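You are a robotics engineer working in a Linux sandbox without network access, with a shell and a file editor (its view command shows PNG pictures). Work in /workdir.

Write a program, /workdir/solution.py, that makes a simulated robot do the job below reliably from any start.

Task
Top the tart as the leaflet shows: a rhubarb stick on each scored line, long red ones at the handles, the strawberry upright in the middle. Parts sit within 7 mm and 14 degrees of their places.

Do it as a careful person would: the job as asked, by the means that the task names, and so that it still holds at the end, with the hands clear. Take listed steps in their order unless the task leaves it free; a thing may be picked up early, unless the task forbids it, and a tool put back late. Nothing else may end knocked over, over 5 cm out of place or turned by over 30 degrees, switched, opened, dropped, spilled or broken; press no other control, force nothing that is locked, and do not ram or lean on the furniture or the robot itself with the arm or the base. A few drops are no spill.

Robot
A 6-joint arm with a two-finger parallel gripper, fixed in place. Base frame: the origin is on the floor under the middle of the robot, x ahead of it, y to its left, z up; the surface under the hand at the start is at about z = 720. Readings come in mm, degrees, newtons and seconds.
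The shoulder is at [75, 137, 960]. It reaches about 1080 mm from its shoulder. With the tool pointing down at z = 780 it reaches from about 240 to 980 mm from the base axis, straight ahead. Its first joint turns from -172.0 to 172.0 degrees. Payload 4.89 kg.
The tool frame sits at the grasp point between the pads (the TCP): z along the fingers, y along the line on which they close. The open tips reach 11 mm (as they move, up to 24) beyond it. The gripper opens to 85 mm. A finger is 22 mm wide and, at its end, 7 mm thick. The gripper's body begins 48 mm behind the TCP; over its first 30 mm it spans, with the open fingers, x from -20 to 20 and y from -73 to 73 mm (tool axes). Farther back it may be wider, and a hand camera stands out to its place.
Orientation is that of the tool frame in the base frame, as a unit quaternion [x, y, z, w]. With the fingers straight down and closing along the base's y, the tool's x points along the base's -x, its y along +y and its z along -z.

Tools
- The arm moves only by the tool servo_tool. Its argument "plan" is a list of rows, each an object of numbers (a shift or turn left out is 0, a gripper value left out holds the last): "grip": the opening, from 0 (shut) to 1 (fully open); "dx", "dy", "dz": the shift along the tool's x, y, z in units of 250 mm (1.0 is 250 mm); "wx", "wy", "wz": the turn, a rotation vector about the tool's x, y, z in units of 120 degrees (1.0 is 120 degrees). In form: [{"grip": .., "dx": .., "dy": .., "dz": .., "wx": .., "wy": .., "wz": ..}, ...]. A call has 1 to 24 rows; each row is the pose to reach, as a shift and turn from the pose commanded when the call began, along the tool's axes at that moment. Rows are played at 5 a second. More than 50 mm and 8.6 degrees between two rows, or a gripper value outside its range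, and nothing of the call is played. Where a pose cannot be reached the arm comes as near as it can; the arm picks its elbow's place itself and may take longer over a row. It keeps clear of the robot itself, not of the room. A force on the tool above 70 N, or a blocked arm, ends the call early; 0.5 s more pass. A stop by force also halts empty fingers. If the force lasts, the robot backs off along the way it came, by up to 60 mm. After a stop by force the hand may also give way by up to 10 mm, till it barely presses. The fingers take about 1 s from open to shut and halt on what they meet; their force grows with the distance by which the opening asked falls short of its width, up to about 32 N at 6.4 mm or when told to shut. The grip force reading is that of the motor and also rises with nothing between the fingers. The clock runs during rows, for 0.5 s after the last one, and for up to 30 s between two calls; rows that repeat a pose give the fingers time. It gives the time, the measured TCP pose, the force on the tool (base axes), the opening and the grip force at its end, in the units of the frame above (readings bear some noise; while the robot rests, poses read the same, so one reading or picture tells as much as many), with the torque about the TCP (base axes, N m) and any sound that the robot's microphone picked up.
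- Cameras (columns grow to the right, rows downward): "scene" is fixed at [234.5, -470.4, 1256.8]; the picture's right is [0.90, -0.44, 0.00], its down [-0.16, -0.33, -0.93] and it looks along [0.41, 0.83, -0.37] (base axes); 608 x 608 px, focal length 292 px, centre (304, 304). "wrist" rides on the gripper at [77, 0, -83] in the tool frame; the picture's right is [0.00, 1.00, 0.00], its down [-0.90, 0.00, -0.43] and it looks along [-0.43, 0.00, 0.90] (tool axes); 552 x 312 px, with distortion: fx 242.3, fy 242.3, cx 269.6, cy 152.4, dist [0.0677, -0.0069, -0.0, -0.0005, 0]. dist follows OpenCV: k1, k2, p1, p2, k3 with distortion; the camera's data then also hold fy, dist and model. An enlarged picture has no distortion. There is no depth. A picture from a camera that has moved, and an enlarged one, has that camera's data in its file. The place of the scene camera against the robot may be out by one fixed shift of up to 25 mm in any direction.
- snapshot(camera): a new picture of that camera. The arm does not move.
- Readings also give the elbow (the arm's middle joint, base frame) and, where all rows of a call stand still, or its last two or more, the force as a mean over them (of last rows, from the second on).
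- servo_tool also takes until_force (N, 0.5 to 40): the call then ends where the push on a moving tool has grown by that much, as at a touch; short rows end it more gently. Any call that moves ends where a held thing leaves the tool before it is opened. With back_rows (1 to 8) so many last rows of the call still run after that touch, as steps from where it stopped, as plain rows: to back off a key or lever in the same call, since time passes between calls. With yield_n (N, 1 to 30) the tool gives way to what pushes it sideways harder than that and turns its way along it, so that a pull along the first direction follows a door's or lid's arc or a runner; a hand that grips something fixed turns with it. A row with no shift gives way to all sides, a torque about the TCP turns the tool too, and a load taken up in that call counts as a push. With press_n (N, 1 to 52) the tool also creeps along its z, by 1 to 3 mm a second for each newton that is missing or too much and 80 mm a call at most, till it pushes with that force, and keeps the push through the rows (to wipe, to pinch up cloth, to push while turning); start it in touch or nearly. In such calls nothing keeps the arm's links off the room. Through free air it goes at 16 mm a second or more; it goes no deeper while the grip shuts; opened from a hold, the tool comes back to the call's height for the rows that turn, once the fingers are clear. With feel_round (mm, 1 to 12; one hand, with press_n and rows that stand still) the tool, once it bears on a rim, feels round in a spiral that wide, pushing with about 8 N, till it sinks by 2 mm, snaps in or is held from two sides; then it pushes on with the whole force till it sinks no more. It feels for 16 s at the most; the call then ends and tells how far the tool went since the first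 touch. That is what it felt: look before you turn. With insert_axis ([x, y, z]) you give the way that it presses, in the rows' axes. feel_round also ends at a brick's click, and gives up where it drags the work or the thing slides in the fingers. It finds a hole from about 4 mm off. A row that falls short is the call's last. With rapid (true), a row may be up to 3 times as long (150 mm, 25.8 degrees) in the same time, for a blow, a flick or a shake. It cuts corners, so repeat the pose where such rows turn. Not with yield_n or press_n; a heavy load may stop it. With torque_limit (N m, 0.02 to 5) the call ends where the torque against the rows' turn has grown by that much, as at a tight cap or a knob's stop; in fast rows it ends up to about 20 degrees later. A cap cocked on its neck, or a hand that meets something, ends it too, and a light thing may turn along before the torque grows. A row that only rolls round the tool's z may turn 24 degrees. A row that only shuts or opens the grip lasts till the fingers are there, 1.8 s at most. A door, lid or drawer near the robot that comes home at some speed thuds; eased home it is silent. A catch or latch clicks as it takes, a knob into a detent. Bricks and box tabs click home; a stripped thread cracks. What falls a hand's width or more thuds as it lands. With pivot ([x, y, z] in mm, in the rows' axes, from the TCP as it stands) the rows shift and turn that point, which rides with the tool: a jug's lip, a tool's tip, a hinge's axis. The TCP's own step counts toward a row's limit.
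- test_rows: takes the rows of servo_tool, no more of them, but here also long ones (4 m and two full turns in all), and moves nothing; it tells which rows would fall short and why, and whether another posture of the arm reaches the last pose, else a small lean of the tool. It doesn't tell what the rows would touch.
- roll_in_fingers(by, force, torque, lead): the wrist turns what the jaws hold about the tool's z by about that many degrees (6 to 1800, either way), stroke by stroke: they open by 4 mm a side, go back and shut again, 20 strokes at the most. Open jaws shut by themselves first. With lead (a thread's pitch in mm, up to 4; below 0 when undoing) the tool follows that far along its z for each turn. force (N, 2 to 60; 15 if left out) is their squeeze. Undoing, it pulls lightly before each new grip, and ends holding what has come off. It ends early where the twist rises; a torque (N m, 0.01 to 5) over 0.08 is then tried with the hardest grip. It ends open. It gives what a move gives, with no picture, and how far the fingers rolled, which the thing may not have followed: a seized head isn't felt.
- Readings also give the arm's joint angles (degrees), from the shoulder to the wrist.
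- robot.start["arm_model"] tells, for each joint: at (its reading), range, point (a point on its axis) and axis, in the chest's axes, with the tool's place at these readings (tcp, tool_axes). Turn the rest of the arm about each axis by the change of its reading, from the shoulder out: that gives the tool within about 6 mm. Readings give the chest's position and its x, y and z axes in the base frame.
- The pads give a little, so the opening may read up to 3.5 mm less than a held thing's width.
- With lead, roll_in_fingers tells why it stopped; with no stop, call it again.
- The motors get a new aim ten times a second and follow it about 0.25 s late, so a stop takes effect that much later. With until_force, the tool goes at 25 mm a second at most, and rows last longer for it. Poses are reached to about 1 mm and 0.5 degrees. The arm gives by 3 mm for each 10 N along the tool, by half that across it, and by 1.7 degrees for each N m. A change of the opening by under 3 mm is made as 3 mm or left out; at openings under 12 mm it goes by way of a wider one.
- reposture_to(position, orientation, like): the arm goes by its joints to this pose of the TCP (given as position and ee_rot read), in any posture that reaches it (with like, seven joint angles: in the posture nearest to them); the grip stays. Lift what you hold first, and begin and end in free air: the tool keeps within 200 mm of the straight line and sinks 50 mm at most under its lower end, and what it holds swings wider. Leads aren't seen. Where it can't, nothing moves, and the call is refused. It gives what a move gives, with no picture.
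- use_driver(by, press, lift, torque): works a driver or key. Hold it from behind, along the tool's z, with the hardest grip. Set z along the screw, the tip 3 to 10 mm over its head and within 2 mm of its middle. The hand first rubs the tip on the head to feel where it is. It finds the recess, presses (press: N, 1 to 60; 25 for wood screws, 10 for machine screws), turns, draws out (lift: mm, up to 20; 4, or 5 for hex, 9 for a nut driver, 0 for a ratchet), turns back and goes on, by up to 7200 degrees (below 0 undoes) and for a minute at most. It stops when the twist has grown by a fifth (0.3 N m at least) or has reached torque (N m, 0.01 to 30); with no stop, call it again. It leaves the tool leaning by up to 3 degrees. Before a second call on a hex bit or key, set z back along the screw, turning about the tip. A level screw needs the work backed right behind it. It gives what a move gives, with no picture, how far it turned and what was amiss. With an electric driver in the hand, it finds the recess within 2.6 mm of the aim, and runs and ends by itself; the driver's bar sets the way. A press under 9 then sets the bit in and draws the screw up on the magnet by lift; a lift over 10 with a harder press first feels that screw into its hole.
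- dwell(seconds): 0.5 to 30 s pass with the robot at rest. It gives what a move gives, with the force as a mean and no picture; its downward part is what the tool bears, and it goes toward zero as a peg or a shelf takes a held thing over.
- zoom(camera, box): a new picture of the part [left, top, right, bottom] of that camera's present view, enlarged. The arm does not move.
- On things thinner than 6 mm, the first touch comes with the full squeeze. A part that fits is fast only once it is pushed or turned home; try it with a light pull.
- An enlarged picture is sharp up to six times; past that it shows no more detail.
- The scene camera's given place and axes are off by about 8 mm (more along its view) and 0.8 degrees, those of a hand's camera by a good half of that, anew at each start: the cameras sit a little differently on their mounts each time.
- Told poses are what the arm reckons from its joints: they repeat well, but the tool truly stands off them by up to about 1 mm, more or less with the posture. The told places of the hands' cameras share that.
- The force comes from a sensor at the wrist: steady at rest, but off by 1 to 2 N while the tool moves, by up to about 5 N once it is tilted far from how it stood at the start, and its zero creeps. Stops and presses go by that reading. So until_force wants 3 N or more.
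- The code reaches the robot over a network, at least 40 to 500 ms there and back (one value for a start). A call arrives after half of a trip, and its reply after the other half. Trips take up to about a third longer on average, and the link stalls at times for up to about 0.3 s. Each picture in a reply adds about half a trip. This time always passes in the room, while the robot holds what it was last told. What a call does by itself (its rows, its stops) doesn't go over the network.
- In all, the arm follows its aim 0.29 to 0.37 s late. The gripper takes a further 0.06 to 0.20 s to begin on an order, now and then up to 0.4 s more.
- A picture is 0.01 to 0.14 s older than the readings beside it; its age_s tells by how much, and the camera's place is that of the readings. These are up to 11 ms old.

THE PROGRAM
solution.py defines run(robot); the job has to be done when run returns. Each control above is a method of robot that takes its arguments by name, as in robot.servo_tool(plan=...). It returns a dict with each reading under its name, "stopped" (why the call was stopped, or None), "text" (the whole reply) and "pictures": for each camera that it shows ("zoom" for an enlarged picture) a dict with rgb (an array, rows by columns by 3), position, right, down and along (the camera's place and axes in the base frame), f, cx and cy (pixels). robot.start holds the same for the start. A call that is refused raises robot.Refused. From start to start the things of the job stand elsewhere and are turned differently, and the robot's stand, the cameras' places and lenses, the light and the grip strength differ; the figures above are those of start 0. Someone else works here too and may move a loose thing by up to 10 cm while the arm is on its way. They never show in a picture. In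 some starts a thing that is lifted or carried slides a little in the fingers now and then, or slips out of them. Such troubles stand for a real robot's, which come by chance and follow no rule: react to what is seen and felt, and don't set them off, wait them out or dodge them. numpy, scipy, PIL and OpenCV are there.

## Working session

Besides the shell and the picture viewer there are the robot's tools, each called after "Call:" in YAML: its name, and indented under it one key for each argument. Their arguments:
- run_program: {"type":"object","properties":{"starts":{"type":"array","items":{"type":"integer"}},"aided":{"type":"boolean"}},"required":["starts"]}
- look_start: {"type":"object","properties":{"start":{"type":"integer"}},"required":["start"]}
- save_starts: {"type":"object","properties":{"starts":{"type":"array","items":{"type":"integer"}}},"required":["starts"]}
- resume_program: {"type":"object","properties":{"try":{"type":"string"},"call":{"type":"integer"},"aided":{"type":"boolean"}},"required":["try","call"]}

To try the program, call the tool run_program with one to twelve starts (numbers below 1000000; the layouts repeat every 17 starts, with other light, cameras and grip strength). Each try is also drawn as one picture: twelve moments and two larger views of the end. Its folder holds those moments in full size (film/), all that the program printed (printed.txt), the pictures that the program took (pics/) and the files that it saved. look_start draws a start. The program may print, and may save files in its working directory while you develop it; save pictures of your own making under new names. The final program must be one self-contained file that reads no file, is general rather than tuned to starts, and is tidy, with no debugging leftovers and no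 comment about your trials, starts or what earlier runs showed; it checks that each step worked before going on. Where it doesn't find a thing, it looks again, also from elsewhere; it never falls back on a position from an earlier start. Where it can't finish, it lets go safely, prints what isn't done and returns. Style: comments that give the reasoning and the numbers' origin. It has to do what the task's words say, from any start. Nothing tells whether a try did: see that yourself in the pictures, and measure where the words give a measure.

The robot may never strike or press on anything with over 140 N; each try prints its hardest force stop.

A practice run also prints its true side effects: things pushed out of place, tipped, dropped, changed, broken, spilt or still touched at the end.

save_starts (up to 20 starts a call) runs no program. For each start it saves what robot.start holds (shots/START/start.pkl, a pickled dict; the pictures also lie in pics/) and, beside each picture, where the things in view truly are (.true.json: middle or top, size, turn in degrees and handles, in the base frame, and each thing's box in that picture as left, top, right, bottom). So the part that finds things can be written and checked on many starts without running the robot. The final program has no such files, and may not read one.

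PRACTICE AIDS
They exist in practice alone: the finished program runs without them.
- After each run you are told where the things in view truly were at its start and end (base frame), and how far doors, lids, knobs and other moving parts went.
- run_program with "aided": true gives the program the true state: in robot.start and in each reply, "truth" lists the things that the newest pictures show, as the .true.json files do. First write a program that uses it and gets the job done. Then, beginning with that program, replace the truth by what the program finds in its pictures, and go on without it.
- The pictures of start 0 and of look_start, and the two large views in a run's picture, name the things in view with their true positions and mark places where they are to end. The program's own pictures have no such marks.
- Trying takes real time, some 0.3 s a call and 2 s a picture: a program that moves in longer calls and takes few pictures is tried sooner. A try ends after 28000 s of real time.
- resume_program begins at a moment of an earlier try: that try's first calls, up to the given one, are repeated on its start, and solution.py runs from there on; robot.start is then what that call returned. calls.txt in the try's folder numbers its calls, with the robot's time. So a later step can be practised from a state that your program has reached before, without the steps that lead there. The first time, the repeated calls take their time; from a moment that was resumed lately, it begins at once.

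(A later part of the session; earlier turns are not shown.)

View /workdir/tmp/s2.png

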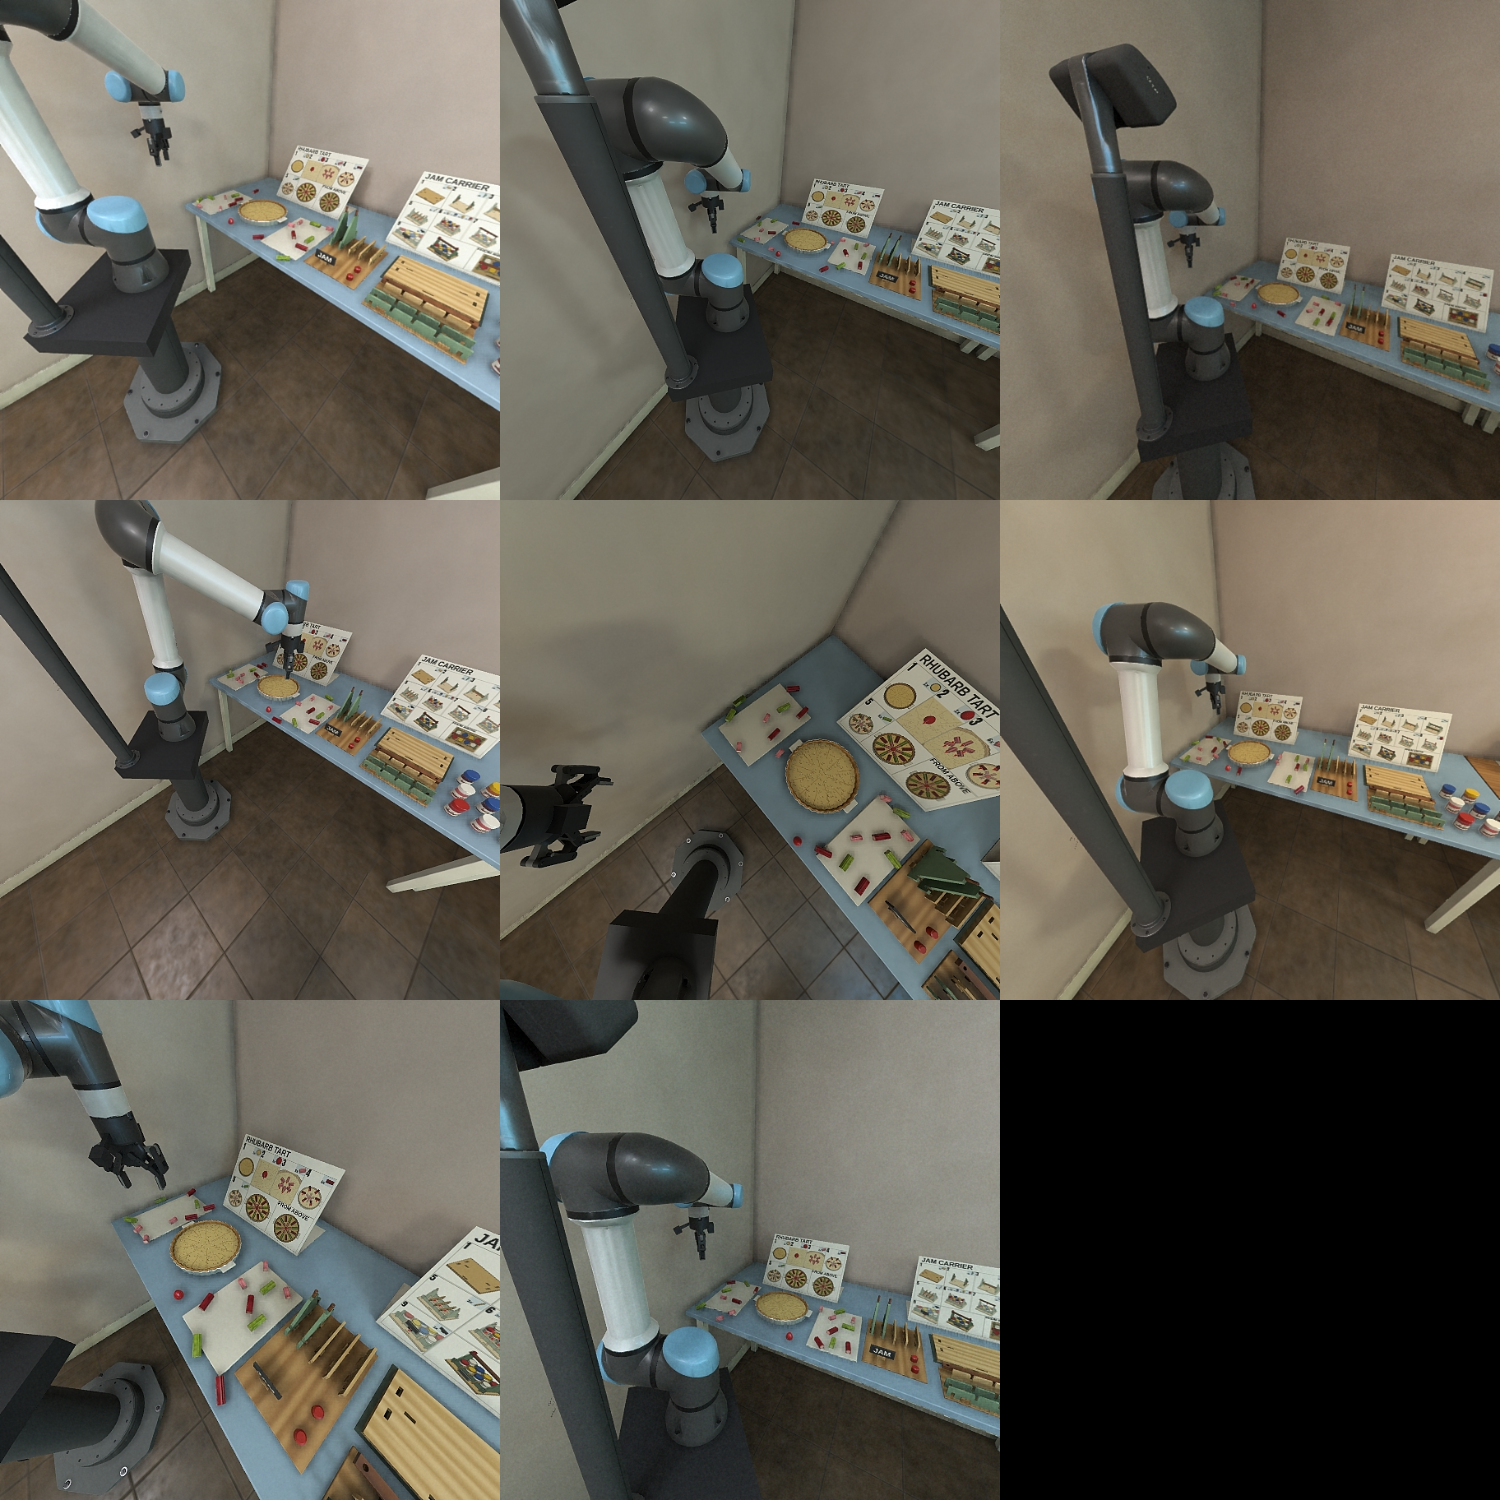

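```bash
cd /workdir; cat > solution.py <<'E'
import numpy as np, cv2, json
from scipy.spatial.transform import Rotation as Rot
def run(robot):
    st=robot.start
    P=np.array(st['position']);R=Rot.from_quat(st['ee_rot'])
    def go(p,Rn):
        nonlocal P,R
        d=R.inv().apply(np.array(p)-P); w=(R.inv()*Rn).as_rotvec(degrees=True)
        n=int(max(np.linalg.norm(d)/45,np.linalg.norm(w)/8,1))+1
        rows=[dict(zip(['dx','dy','dz','wx','wy','wz'],map(float,list(d*k/n/250)+list(w*k/n/120)))) for k in range(1,n+1)]
        r=robot.servo_tool(plan=rows)
        P=np.array(p,float);R=Rn
        print(r['text'],list(r['pictures']))
        for t in r.get('truth',[]): print(t)
        return r
    R0=Rot.from_quat([0,1,0,0])
    r=robot.zoom(camera='scene',box=[250,125,395,270])
    print(r['text'], {k:v for k,v in r['pictures']['zoom'].items() if k!='rgb'}, r['pictures']['zoom']['rgb'].shape)
    go([640,-20,980],R0*Rot.from_euler('y',-55,degrees=True))
    r=robot.snapshot(camera='wrist')
    for box in ([100,0,440,192],[130,20,290,110],[260,20,420,110],[130,100,290,190],[260,100,420,190]):
        r=robot.zoom(camera='wrist',box=box)
        print(r['text'], {k:v for k,v in r['pictures']['zoom'].items() if k!='rgb'}, r['pictures']['zoom']['rgb'].shape)
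    go([640,-20,900],R0*Rot.from_euler('y',25,degrees=True))
    r=robot.snapshot(camera='wrist')
    r=robot.zoom(camera='wrist',box=[130,0,430,300])
    print(r['text'], {k:v for k,v in r['pictures']['zoom'].items() if k!='rgb'}, r['pictures']['zoom']['rgb'].shape)
    for t in r.get('truth',[]): print(t)
E
python3 -c "
import json
for t in json.load(open('shots/5/pics/000_wrist.true.json'))['things']: print(t)"
```

```text
{'name': 'long red rhubarb stick', 'centre': [853.0, 102.0, 736.0], 'size': [50.0, 19.0, 16.0], 'yaw': 77.0, 'tilt': 0, 'foot_top_z': [728.0, 744.0], 'box': [349, 244, 368, 257]}
{'name': 'long green rhubarb stick', 'centre': [608.0, 230.0, 736.0], 'size': [50.0, 19.0, 16.0], 'yaw': 1.0, 'tilt': 0, 'foot_top_z': [728.0, 744.0], 'box': [442, 143, 464, 171]}
{'name': 'long red rhubarb stick', 'centre': [629.0, -294.0, 736.0], 'size': [50.0, 19.0, 16.0], 'yaw': 124.0, 'tilt': 0, 'foot_top_z': [728.0, 744.0], 'box': [163, 154, 191, 176]}
{'name': 'long green rhubarb stick', 'centre': [778.0, 172.0, 736.0], 'size': [50.0, 19.0, 16.0], 'yaw': -170.0, 'tilt': 0, 'foot_top_z': [728.0, 744.0], 'box': [398, 215, 406, 223]}
{'name': 'long red rhubarb stick', 'centre': [818.0, 234.0, 736.0], 'size': [50.0, 19.0, 16.0], 'yaw': 109.0, 'tilt': 0, 'foot_top_z': [728.0, 744.0], 'box': [416, 233, 440, 247]}
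{'name': 'long green rhubarb stick', 'centre': [695.0, -435.0, 736.0], 'size': [50.0, 19.0, 16.0], 'yaw': -2.0, 'tilt': 0, 'foot_top_z': [728.0, 744.0], 'box': [101, 181, 120, 207]}
{'name': 'long red rhubarb stick', 'centre': [657.0, -379.0, 736.0], 'size': [50.0, 19.0, 16.0], 'yaw': 69.0, 'tilt': 0, 'foot_top_z': [728.0, 744.0], 'box': [119, 168, 151, 187]}
{'name': 'long green rhubarb stick', 'centre': [703.0, 230.0, 736.0], 'size': [50.0, 19.0, 16.0], 'yaw': 0.0, 'tilt': 0, 'foot_top_z': [728.0, 744.0], 'box': [427, 187, 447, 212]}
{'name': 'long red rhubarb stick', 'centre': [600.0, -435.0, 736.0], 'size': [50.0, 19.0, 16.0], 'yaw': 8.0, 'tilt': 0, 'foot_top_z': [728.0, 744.0], 'box': [83, 137, 109, 166]}
{'name': 'long green rhubarb stick', 'centre': [532.0, -412.0, 733.0], 'size': [50.0, 19.0, 16.0], 'yaw': -33.0, 'tilt': 11, 'foot_top_z': [720.0, 746.0], 'box': [86, 100, 114, 130]}
{'name': 'long red rhubarb stick', 'centre': [724.0, 119.0, 736.0], 'size': [50.0, 19.0, 16.0], 'yaw': 29.0, 'tilt': 0, 'foot_top_z': [728.0, 744.0], 'box': [370, 193, 386, 208]}
{'name': 'long green rhubarb stick', 'centre': [781.0, -363.0, 736.0], 'size': [50.0, 19.0, 16.0], 'yaw': 178.0, 'tilt': 0, 'foot_top_z': [728.0, 744.0]}
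{'name': 'short pink rhubarb stick', 'centre': [561.0, 23.0, 728.0], 'size': [32.0, 16.0, 16.0], 'yaw': -59.0, 'tilt': 0, 'foot_top_z': [720.0, 736.0], 'box': [333, 124, 353, 140]}
{'name': 'short pink rhubarb stick', 'centre': [695.0, -321.0, 736.0], 'size': [32.0, 16.0, 16.0], 'yaw': 5.0, 'tilt': 0, 'foot_top_z': [728.0, 744.0], 'box': [162, 185, 175, 202]}
{'name': 'short pink rhubarb stick', 'centre': [764.0, -310.0, 736.0], 'size': [32.0, 16.0, 16.0], 'yaw': 142.0, 'tilt': 0, 'foot_top_z': [728.0, 744.0]}
{'name': 'short pink rhubarb stick', 'centre': [826.0, -430.0, 736.0], 'size': [32.0, 16.0, 16.0], 'yaw': 53.0, 'tilt': 0, 'foot_top_z': [728.0, 744.0], 'box': [118, 235, 133, 248]}
```

```bash
cd /workdir; sed -i 's/go(\[640,-20,980\],R0\*Rot.from_euler(.y.,-55/go([740,-70,960],R0*Rot.from_euler("y",-35/; s/go(\[640,-20,900\]/go([770,-100,880]/' solution.py; grep -n "go(\[" solution.py
```

```text
19:    go([740,-70,960],R0*Rot.from_euler("y",-35,degrees=True))
24:    go([770,-100,880],R0*Rot.from_euler('y',25,degrees=True))
```

Call:
run_program:
  starts: [5]
  aided: true

```text
start 5: the program ran to its end; ended at 10 s after 11 calls; force stops 0; side effects: none; picture: runs/003_start5/film.png
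truly, at the start (base frame, mm): long red rhubarb stick middle [853.0, 102.0, 736.0], turned 77.0 degrees; long green rhubarb stick middle [608.0, 230.0, 736.0], turned 1.0 degrees; long red rhubarb stick middle [629.0, -294.0, 736.0], turned 124.0 degrees; long green rhubarb stick middle [778.0, 172.0, 736.0], turned -170.0 degrees; long red rhubarb stick middle [818.0, 234.0, 736.0], turned 109.0 degrees; long green rhubarb stick middle [695.0, -435.0, 736.0], turned -2.0 degrees; long red rhubarb stick middle [657.0, -379.0, 736.0], turned 69.0 degrees; long green rhubarb stick middle [703.0, 230.0, 736.0], turned 0.0 degrees; long red rhubarb stick middle [600.0, -435.0, 736.0], turned 8.0 degrees; long green rhubarb stick middle [532.0, -412.0, 733.0], turned -33.0 degrees; long red rhubarb stick middle [724.0, 119.0, 736.0], turned 29.0 degrees; long green rhubarb stick middle [781.0, -363.0, 736.0], turned 178.0 degrees; short pink rhubarb stick middle [561.0, 23.0, 728.0], turned -59.0 degrees; short pink rhubarb stick middle [695.0, -321.0, 736.0], turned 5.0 degrees; short pink rhubarb stick middle [764.0, -310.0, 736.0], turned 142.0 degrees; short pink rhubarb stick middle [826.0, -430.0, 736.0], turned 53.0 degrees
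truly, at the end (base frame, mm): long red rhubarb stick middle [853.0, 102.0, 736.0], turned 77.0 degrees; long green rhubarb stick middle [608.0, 230.0, 736.0], turned 1.0 degrees; long red rhubarb stick middle [629.0, -294.0, 736.0], turned 124.0 degrees; long green rhubarb stick middle [778.0, 172.0, 736.0], turned -170.0 degrees; long red rhubarb stick middle [818.0, 234.0, 736.0], turned 109.0 degrees; long green rhubarb stick middle [695.0, -435.0, 736.0], turned -2.0 degrees; long red rhubarb stick middle [657.0, -379.0, 736.0], turned 69.0 degrees; long green rhubarb stick middle [703.0, 230.0, 736.0], turned 0.0 degrees; long red rhubarb stick middle [600.0, -435.0, 736.0], turned 8.0 degrees; long green rhubarb stick middle [532.0, -412.0, 733.0], turned -33.0 degrees; long red rhubarb stick middle [724.0, 119.0, 736.0], turned 29.0 degrees; long green rhubarb stick middle [781.0, -363.0, 736.0], turned 178.0 degrees; short pink rhubarb stick middle [561.0, 23.0, 728.0], turned -59.0 degrees; short pink rhubarb stick middle [695.0, -321.0, 736.0], turned 5.0 degrees; short pink rhubarb stick middle [764.0, -310.0, 736.0], turned 142.0 degrees; short pink rhubarb stick middle [826.0, -430.0, 736.0], turned 53.0 degrees
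f': 260.1, 'cx': 265.4, 'cy': 159.6, 'age_s': 0.023} (315, 552, 3)
{'name': 'long red rhubarb stick', 'centre': [853.0, 102.0, 736.0], 'size': [50.0, 19.0, 16.0], 'yaw': 77.0, 'tilt': 0, 'foot_top_z': [728.0, 744.0]}
{'name': 'long green rhubarb stick', 'centre': [608.0, 230.0, 736.0], 'size': [50.0, 19.0, 16.0], 'yaw': 1.0, 'tilt': 0, 'foot_top_z': [728.0, 744.0]}
{'name': 'long red rhubarb stick', 'centre': [629.0, -294.0, 736.0], 'size': [50.0, 19.0, 16.0], 'yaw': 124.0, 'tilt': 0, 'foot_top_z': [728.0, 744.0]}
{'name': 'long green rhubarb stick', 'centre': [778.0, 172.0, 736.0], 'size': [50.0, 19.0, 16.0], 'yaw': -170.0, 'tilt': 0, 'foot_top_z': [728.0, 744.0]}
{'name': 'long red rhubarb stick', 'centre': [818.0, 234.0, 736.0], 'size': [50.0, 19.0, 16.0], 'yaw': 109.0, 'tilt': 0, 'foot_top_z': [728.0, 744.0]}
{'name': 'long green rhubarb stick', 'centre': [695.0, -435.0, 736.0], 'size': [50.0, 19.0, 16.0], 'yaw': -2.0, 'tilt': 0, 'foot_top_z': [728.0, 744.0]}
{'name': 'long red rhubarb stick', 'centre': [657.0, -379.0, 736.0], 'size': [50.0, 19.0, 16.0], 'yaw': 69.0, 'tilt': 0, 'foot_top_z': [728.0, 744.0]}
{'name': 'long green rhubarb stick', 'centre': [703.0, 230.0, 736.0], 'size': [50.0, 19.0, 16.0], 'yaw': 0.0, 'tilt': 0, 'foot_top_z': [728.0, 744.0]}
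{'name': 'long red rhubarb stick', 'centre': [600.0, -435.0, 736.0], 'size': [50.0, 19.0, 16.0], 'yaw': 8.0, 'tilt': 0, 'foot_top_z': [728.0, 744.0]}
{'name': 'long green rhubarb stick', 'centre': [532.0, -412.0, 733.0], 'size': [50.0, 19.0, 16.0], 'yaw': -33.0, 'tilt': 11, 'foot_top_z': [720.0, 746.0]}
{'name': 'long red rhubarb stick', 'centre': [724.0, 119.0, 736.0], 'size': [50.0, 19.0, 16.0], 'yaw': 29.0, 'tilt': 0, 'foot_top_z': [728.0, 744.0]}
{'name': 'long green rhubarb stick', 'centre': [781.0, -363.0, 736.0], 'size': [50.0, 19.0, 16.0], 'yaw': 178.0, 'tilt': 0, 'foot_top_z': [728.0, 744.0]}
{'name': 'short pink rhubarb stick', 'centre': [561.0, 23.0, 728.0], 'size': [32.0, 16.0, 16.0], 'yaw': -59.0, 'tilt': 0, 'foot_top_z': [720.0, 736.0]}
{'name': 'short pink rhubarb stick', 'centre': [695.0, -321.0, 736.0], 'size': [32.0, 16.0, 16.0], 'yaw': 5.0, 'tilt': 0, 'foot_top_z': [728.0, 744.0]}
{'name': 'short pink rhubarb stick', 'centre': [764.0, -310.0, 736.0], 'size': [32.0, 16.0, 16.0], 'yaw': 142.0, 'tilt': 0, 'foot_top_z': [728.0, 744.0]}
{'name': 'short pink rhubarb stick', 'centre': [826.0, -430.0, 736.0], 'size': [32.0, 16.0, 16.0], 'yaw': 53.0, 'tilt': 0, 'foot_top_z': [728.0, 744.0]}
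```

```bash
cd /workdir; ls runs/003_start5 runs/003_start5/*/; cat runs/003_start5/calls.txt; grep -v "^{'name" runs/003_start5/printed.txt | head -90
```

```text
runs/003_start5:
calls.txt
film
film.png
pics
printed.txt
solution.py

runs/003_start5/film/:
00_0s.png
01_0s.png
02_0s.png
03_6s.png
04_6s.png
05_6s.png
06_6s.png
07_6s.png
08_6s.png
09_10s.png
10_10s.png
11_10s.png

runs/003_start5/pics/:
000_scene.json
000_scene.png
000_wrist.json
000_wrist.png
001_zoom.json
001_zoom.png
003_wrist.json
003_wrist.png
004_zoom.json
004_zoom.png
005_zoom.json
005_zoom.png
006_zoom.json
006_zoom.png
007_zoom.json
007_zoom.png
009_zoom.json
009_zoom.png
011_wrist.json
011_wrist.png
012_zoom.json
012_zoom.png
1 0.2 s zoom
2 2.9 s servo_tool
3 3.3 s snapshot
4 3.8 s zoom
5 4.4 s zoom
6 5.0 s zoom
7 5.6 s zoom
8 6.2 s zoom
9 9.0 s servo_tool
10 9.4 s snapshot
11 10.0 s zoom
4.19 times; it has an f, cx and cy of its own {'position': array([ 238.4, -635.9, 1403.1]), 'right': array([ 0.6095, -0.7927,  0.    ]), 'down': array([-0.5993, -0.4608, -0.6546]), 'along': array([ 0.5189,  0.399 , -0.756 ]), 'f': 1254.7, 'cx': 226.4, 'cy': 750.6, 'age_s': 0.032} (608, 608, 3)
clock: 2.9
position: [739.9, -69.9, 960.2]
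ee_rot: [0.0, 0.954, 0.001, 0.298]
force: [0.7, 0.0, 1.0]
moment: [-0.04, 0.13, 0.0]
opening: 85.1
grip_force: 0.0
joint angles: [-21.5, 20.3, 0.0, 110.1, 163.1, 77.9, -17.9]
elbow: [199.1, -47.0, 1359.0]
joints allow a turn about the tool's z of: [190.0, -150.0]
chest position: [-0.1, 0.1, 960.1]
chest axes: [[1.0, 0.0, 0.0], [0.0, 1.0, 0.0], [0.0, 0.0, 1.0]] []
1.67 times; it has an f, cx and cy of its own {'position': array([630. , -69.6, 984.4]), 'right': array([8.0e-04, 1.0e+00, 1.2e-03]), 'down': array([ 0.4933, -0.0015,  0.8699]), 'along': array([ 8.699e-01, -1.000e-04, -4.933e-01]), 'f': 404.8, 'cx': 274.9, 'cy': 248.4, 'age_s': 0.035} (315, 552, 3)
3.52 times; it has an f, cx and cy of its own {'position': array([630. , -69.6, 984.5]), 'right': array([8.0e-04, 1.0e+00, 1.2e-03]), 'down': array([ 0.4933, -0.0014,  0.8699]), 'along': array([ 8.699e-01, -1.000e-04, -4.933e-01]), 'f': 853.2, 'cx': 480.2, 'cy': 458.8, 'age_s': 0.042} (315, 552, 3)
3.53 times; it has an f, cx and cy of its own {'position': array([630. , -69.6, 984.5]), 'right': array([7.0e-04, 1.0e+00, 1.2e-03]), 'down': array([ 0.4933, -0.0014,  0.8699]), 'along': array([ 8.699e-01, -1.000e-04, -4.933e-01]), 'f': 855.8, 'cx': 33.6, 'cy': 459.6, 'age_s': 0.042} (315, 552, 3)
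3.51 times; it has an f, cx and cy of its own {'position': array([630. , -69.6, 984.5]), 'right': array([8.0e-04, 1.0e+00, 1.2e-03]), 'down': array([ 0.4933, -0.0014,  0.8699]), 'along': array([ 8.699e-01, -1.000e-04, -4.933e-01]), 'f': 849.4, 'cx': 479.7, 'cy': 182.8, 'age_s': 0.032} (315, 552, 3)
3.50 times; it has an f, cx and cy of its own {'position': array([630. , -69.6, 984.5]), 'right': array([8.0e-04, 1.0e+00, 1.1e-03]), 'down': array([ 0.4933, -0.0014,  0.8699]), 'along': array([ 8.699e-01, -1.000e-04, -4.933e-01]), 'f': 848.7, 'cx': 35.4, 'cy': 182.9, 'age_s': 0.045} (315, 552, 3)
clock: 9.0
position: [770.7, -100.2, 880.5]
ee_rot: [0.001, 0.977, 0.0, -0.215]
force: [-0.3, 0.7, 0.6]
moment: [-0.09, -0.06, 0.06]
opening: 85.1
grip_force: 0.0
joint angles: [-16.4, 51.5, 0.0, 50.8, 78.4, 96.8, -14.9]
elbow: [380.9, -87.9, 1224.0]
joints allow a turn about the tool's z of: [190.0, -160.0]
chest position: [-0.0, 0.1, 960.1]
chest axes: [[1.0, 0.0, 0.0], [0.0, 1.0, 0.0], [0.0, 0.0, 1.0]] []
1.07 times; it has an f, cx and cy of its own {'position': array([736. , -99.6, 988.1]), 'right': array([2.4e-03, 1.0e+00, 6.0e-04]), 'down': array([ 0.9999, -0.0024,  0.0103]), 'along': array([ 1.03e-02,  6.00e-04, -1.00e+00]), 'f': 260.1, 'cx': 265.4, 'cy': 159.6, 'age_s': 0.023} (315, 552, 3)
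```

View /workdir/runs/003_start5/film.png

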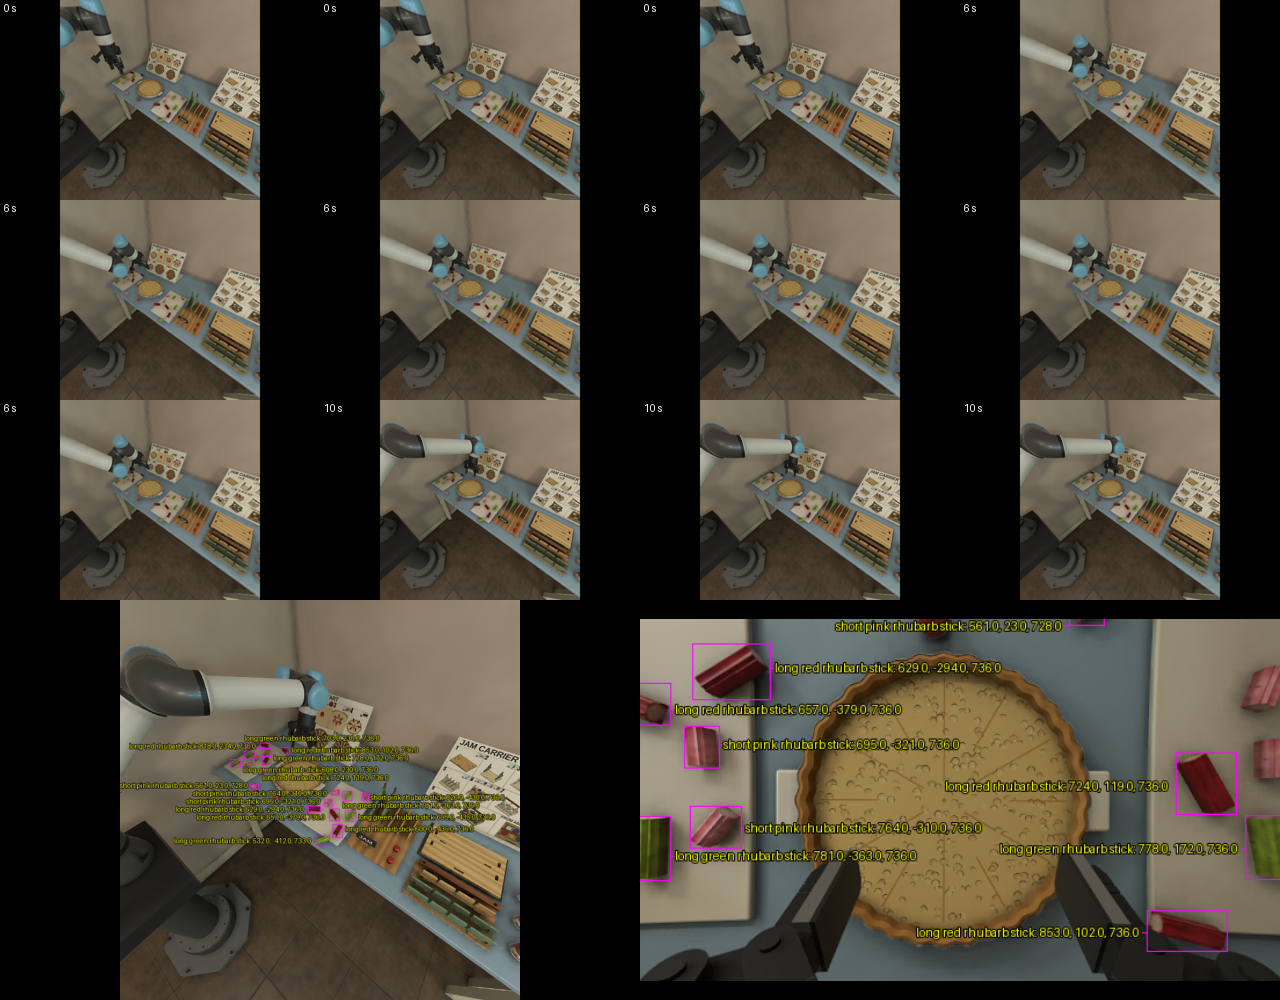

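```bash
cd /workdir; python3 -c "
import cv2,numpy as np
d='runs/003_start5/pics/'
I=[cv2.imread(d+f'{n:03d}_zoom.png') for n in (4,5,6,7,9,12)]
I=[cv2.resize(i,None,fx=1.6,fy=1.6,interpolation=cv2.INTER_CUBIC) for i in I]
cv2.imwrite('tmp/a.png',np.vstack([np.hstack([I[0],I[5]]),np.hstack(I[1:3]),np.hstack(I[3:5])]))
"
```

```text
(no output)
```

View /workdir/tmp/a.png

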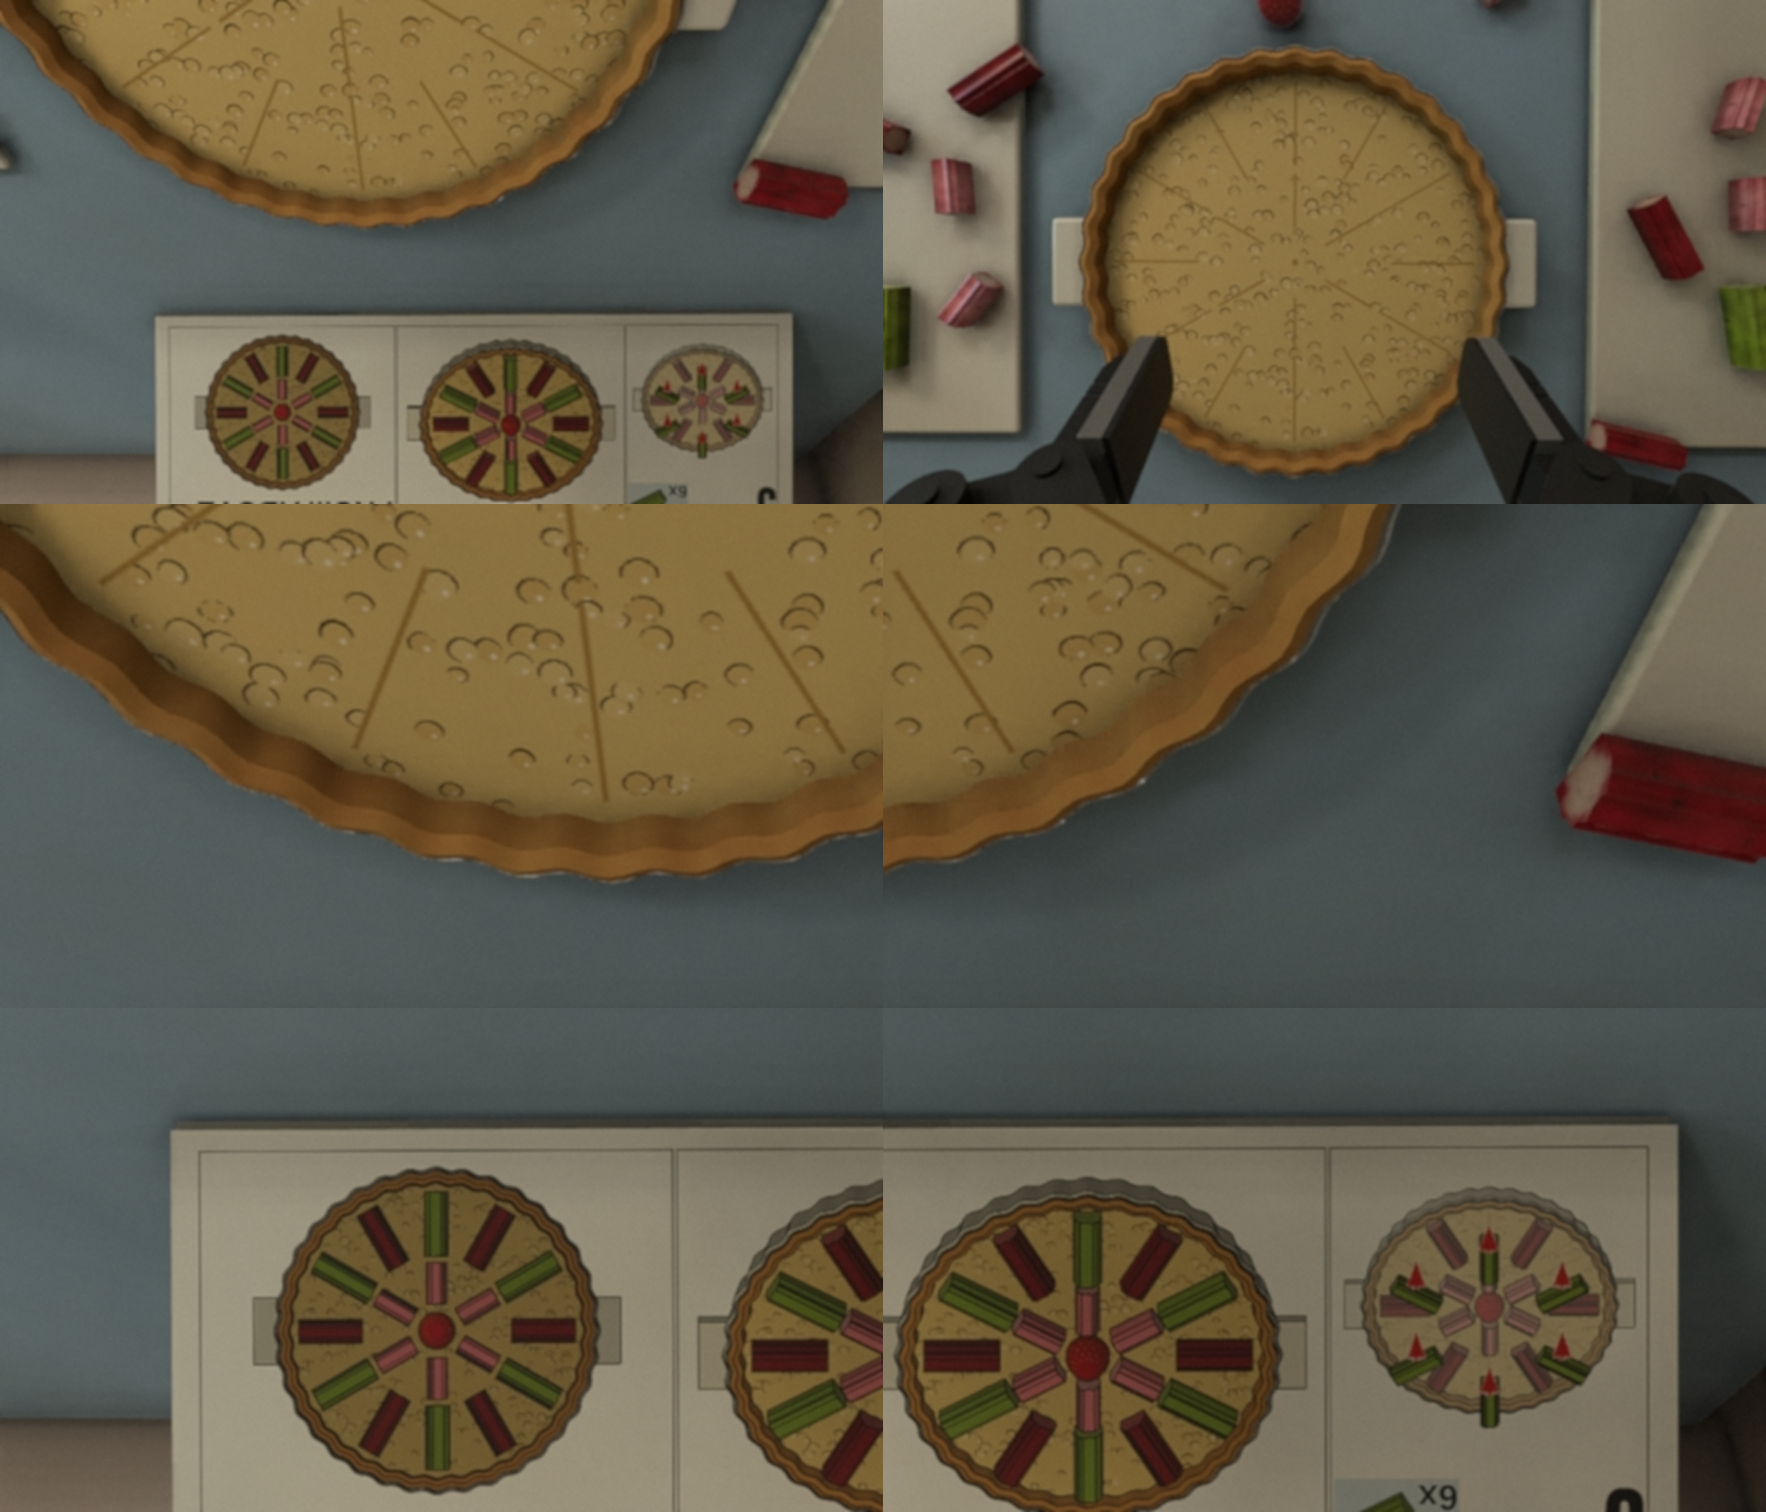

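```bash
cd /workdir; python3 - <<'E'
s=open('solution.py').read()
i=s.index("    r=robot.zoom(camera='scene'")
s=s[:i]+'''    go([800,-60,1000],R0*Rot.from_euler("y",-35,degrees=True))
    go([840,-60,960],R0*Rot.from_euler("y",-35,degrees=True))
    r=robot.snapshot(camera='wrist')
    go([850,-60,1040],R0*Rot.from_euler("y",-45,degrees=True))
    r=robot.snapshot(camera='wrist')
    r=robot.zoom(camera='wrist',box=[100,0,440,192])
    go([850,-60,1100],R0*Rot.from_euler("y",-45,degrees=True))
    r=robot.zoom(camera='wrist',box=[100,0,440,192])
    go([860,-150,950],R0*Rot.from_euler("y",-25,degrees=True))
    r=robot.snapshot(camera='wrist')
    r=robot.zoom(camera='wrist',box=[150,50,400,192])
    go([770,-100,880],R0*Rot.from_euler("y",25,degrees=True))
    r=robot.servo_tool(plan=[{'grip':0.4}])
    r=robot.snapshot(camera='wrist')
    go([724,-100,800],R0)
    r=robot.snapshot(camera='wrist')
    t0=robot.servo_tool(plan=[{'grip':0.0}])
    r=robot.snapshot(camera='wrist')
    r=robot.servo_tool(plan=[{'dz':k*10/250} for k in range(1,9)],until_force=3)
    print(r['text'])
    r=robot.dwell(seconds=0.5)
    print(r['text'])
    r=robot.servo_tool(plan=[{'dz':-40/250}])
    print(r['text'])
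'''
s=s.replace("        for t in r.get('truth',[]): print(t)\n        return r","        return r")
open('solution.py','w').write(s)
E
```

```text
(no output)
```

View /workdir/runs/003_start5/pics/001_zoom.png

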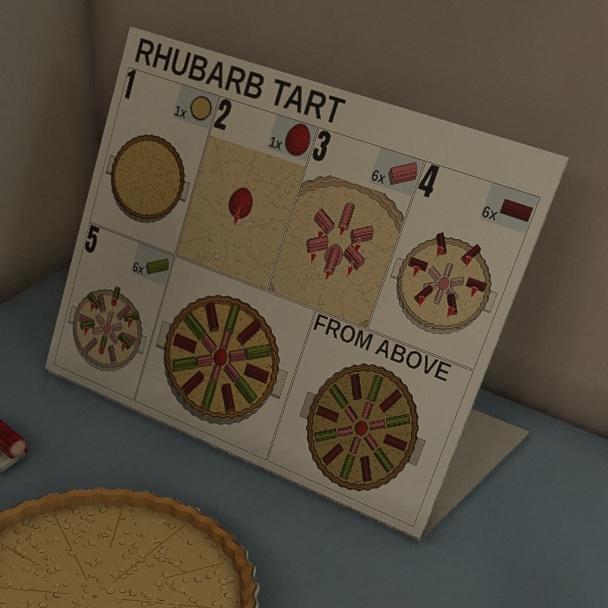

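Call:
run_program:
  starts: [5]

```text
start 5: the program ran to its end; ended at 28 s after 21 calls; force stops 0; side effects: none; picture: runs/004_start5/film.png
truly, at the start (base frame, mm): long red rhubarb stick middle [853.0, 102.0, 736.0], turned 77.0 degrees; long green rhubarb stick middle [608.0, 230.0, 736.0], turned 1.0 degrees; long red rhubarb stick middle [629.0, -294.0, 736.0], turned 124.0 degrees; long green rhubarb stick middle [778.0, 172.0, 736.0], turned -170.0 degrees; long red rhubarb stick middle [818.0, 234.0, 736.0], turned 109.0 degrees; long green rhubarb stick middle [695.0, -435.0, 736.0], turned -2.0 degrees; long red rhubarb stick middle [657.0, -379.0, 736.0], turned 69.0 degrees; long green rhubarb stick middle [703.0, 230.0, 736.0], turned 0.0 degrees; long red rhubarb stick middle [600.0, -435.0, 736.0], turned 8.0 degrees; long green rhubarb stick middle [532.0, -412.0, 733.0], turned -33.0 degrees; long red rhubarb stick middle [724.0, 119.0, 736.0], turned 29.0 degrees; long green rhubarb stick middle [781.0, -363.0, 736.0], turned 178.0 degrees; short pink rhubarb stick middle [561.0, 23.0, 728.0], turned -59.0 degrees; short pink rhubarb stick middle [695.0, -321.0, 736.0], turned 5.0 degrees; short pink rhubarb stick middle [764.0, -310.0, 736.0], turned 142.0 degrees; short pink rhubarb stick middle [826.0, -430.0, 736.0], turned 53.0 degrees
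truly, at the end (base frame, mm): long red rhubarb stick middle [853.0, 102.0, 736.0], turned 77.0 degrees; long green rhubarb stick middle [608.0, 230.0, 736.0], turned 1.0 degrees; long red rhubarb stick middle [629.0, -294.0, 736.0], turned 124.0 degrees; long green rhubarb stick middle [778.0, 172.0, 736.0], turned -170.0 degrees; long green rhubarb stick middle [695.0, -435.0, 736.0], turned -2.0 degrees; long red rhubarb stick middle [657.0, -379.0, 736.0], turned 69.0 degrees; long green rhubarb stick middle [703.0, 230.0, 736.0], turned 0.0 degrees; long red rhubarb stick middle [600.0, -435.0, 736.0], turned 8.0 degrees; long green rhubarb stick middle [532.0, -412.0, 733.0], turned -33.0 degrees; long red rhubarb stick middle [724.0, 119.0, 736.0], turned 29.0 degrees; long green rhubarb stick middle [781.0, -363.0, 736.0], turned 178.0 degrees; short pink rhubarb stick middle [561.0, 23.0, 728.0], turned -59.0 degrees; short pink rhubarb stick middle [695.0, -321.0, 736.0], turned 5.0 degrees; short pink rhubarb stick middle [764.0, -310.0, 736.0], turned 142.0 degrees; short pink rhubarb stick middle [826.0, -430.0, 736.0], turned 53.0 degrees; short pink rhubarb stick middle [703.0, 173.0, 736.0], turned 1.0 degrees
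9, 0.0, 0.2]
moment: [-0.05, 0.15, -0.02]
opening: 85.1
grip_force: 0.1
joint angles: [-23.0, 36.9, 0.0, 78.9, 139.4, 80.3, -21.1]
elbow: [298.0, -93.0, 1299.9]
joints allow a turn about the tool's z of: [190.0, -150.0]
chest position: [-0.0, 0.1, 960.1]
chest axes: [[1.0, -0.0001, 0.0], [0.0001, 1.0, 0.0], [0.0, 0.0, 1.0]] []
clock: 14.9
position: [769.9, -100.5, 880.7]
ee_rot: [-0.001, 0.977, 0.0, -0.214]
force: [-0.5, 0.0, 0.5]
moment: [0.03, -0.07, 0.03]
opening: 85.1
grip_force: 0.1
joint angles: [-16.5, 51.3, 0.0, 51.1, 78.7, 96.8, -15.1]
elbow: [379.9, -88.0, 1226.0]
joints allow a turn about the tool's z of: [190.0, -160.0]
chest position: [-0.1, 0.1, 960.1]
chest axes: [[1.0, 0.0, 0.0], [0.0, 1.0, 0.0], [0.0, 0.0, 1.0]] []
clock: 19.6
position: [724.5, -100.5, 800.4]
ee_rot: [0.001, 1.0, 0.0, 0.001]
force: [-0.1, 0.5, -0.4]
moment: [-0.06, -0.02, 0.04]
opening: 34.4
grip_force: 0.2
joint angles: [-20.1, 37.7, 0.0, 92.8, 130.5, 90.0, -20.1]
elbow: [305.9, -83.1, 1296.1]
joints allow a turn about the tool's z of: [190.0, -150.0]
chest position: [-0.2, 0.1, 960.1]
chest axes: [[1.0, 0.0, 0.0001], [0.0, 1.0, 0.0], [-0.0001, 0.0, 1.0]] []
clock: 25.4
position: [724.3, -100.0, 766.1]
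ee_rot: [0.001, 1.0, 0.0, 0.001]
force: [0.3, 0.3, 0.8]
moment: [-0.08, 0.02, 0.03]
opening: 0.0
grip_force: 19.9
joint angles: [-20.1, 40.8, 0.0, 93.6, 134.5, 90.0, -20.0]
elbow: [323.1, -88.9, 1282.0]
joints allow a turn about the tool's z of: [190.0, -150.0]
chest position: [-0.1, 0.1, 960.1]
chest axes: [[1.0, 0.0, 0.0], [0.0, 1.0, 0.0], [0.0, 0.0, 1.0]]
stopped in row 5: the force on the tool changed by as much as was asked; the commanded pose now lies on the row's line, as far along as the tool got
clock: 26.8
position: [724.3, -100.0, 766.1]
ee_rot: [0.001, 1.0, 0.0, 0.002]
force: [-0.1, 0.4, 0.8]
mean force: [0.09, 0.31, 0.7]
moment: [-0.06, 0.0, 0.03]
opening: 0.0
grip_force: 19.7
joint angles: [-20.1, 40.8, 0.0, 93.6, 134.5, 89.9, -20.0]
elbow: [323.1, -88.9, 1282.0]
chest position: [-0.1, 0.1, 960.1]
chest axes: [[1.0, 0.0, 0.0], [0.0, 1.0, 0.0], [0.0, 0.0, 1.0]]
clock: 28.1
position: [724.0, -100.1, 805.4]
ee_rot: [0.001, 1.0, 0.0, 0.002]
force: [0.4, -0.3, -0.2]
moment: [0.01, 0.08, 0.01]
opening: 0.0
grip_force: 21.8
joint angles: [-20.1, 37.1, 0.0, 92.8, 130.1, 89.9, -20.0]
elbow: [302.9, -82.0, 1299.0]
joints allow a turn about the tool's z of: [190.0, -150.0]
chest position: [-0.1, 0.1, 960.1]
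chest axes: [[1.0, 0.0, 0.0], [0.0, 1.0, 0.0], [0.0, 0.0, 1.0]]
```

```bash
cd /workdir; cat runs/004_start5/calls.txt | tr '\n' ';'; ls runs/004_start5/pics/*.png; cat > mont.py <<'E'
import sys,cv2,numpy as np
# usage: mont.py out cols scale files...
out,cols,sc=sys.argv[1],int(sys.argv[2]),float(sys.argv[3])
I=[]
for f in sys.argv[4:]:
    i=cv2.imread(f); i=cv2.resize(i,None,fx=sc,fy=sc,interpolation=cv2.INTER_CUBIC if sc>1 else cv2.INTER_AREA)
    cv2.putText(i,f.split('/')[-1][:-4],(4,14),0,0.5,(0,255,255),1); I.append(i)
h=max(i.shape[0] for i in I);w=max(i.shape[1] for i in I)
rows=(len(I)+cols-1)//cols
M=np.zeros((rows*h,cols*w,3),np.uint8)
for k,i in enumerate(I): M[k//cols*h:k//cols*h+i.shape[0],k%cols*w:k%cols*w+i.shape[1]]=i
cv2.imwrite(out,M)
E
python3 mont.py tmp/a.png 3 1.1 $(ls runs/004_start5/pics/*.png | tail -n +3)
```

```text
1 2.5 s servo_tool;2 4.0 s servo_tool;3 4.4 s snapshot;4 6.1 s servo_tool;5 6.5 s snapshot;6 7.0 s zoom;7 8.7 s servo_tool;8 9.2 s zoom;9 11.3 s servo_tool;10 11.7 s snapshot;11 12.3 s zoom;12 14.9 s servo_tool;13 16.9 s servo_tool;14 17.3 s snapshot;15 19.6 s servo_tool;16 20.0 s snapshot;17 22.1 s servo_tool;18 22.5 s snapshot;19 25.4 s servo_tool;20 26.8 s dwell;21 28.1 s servo_tool;runs/004_start5/pics/000_scene.png
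runs/004_start5/pics/000_wrist.png
runs/004_start5/pics/003_wrist.png
runs/004_start5/pics/006_wrist.png
runs/004_start5/pics/007_zoom.png
runs/004_start5/pics/009_zoom.png
runs/004_start5/pics/012_wrist.png
runs/004_start5/pics/013_zoom.png
runs/004_start5/pics/017_wrist.png
runs/004_start5/pics/019_wrist.png
runs/004_start5/pics/022_wrist.png
```

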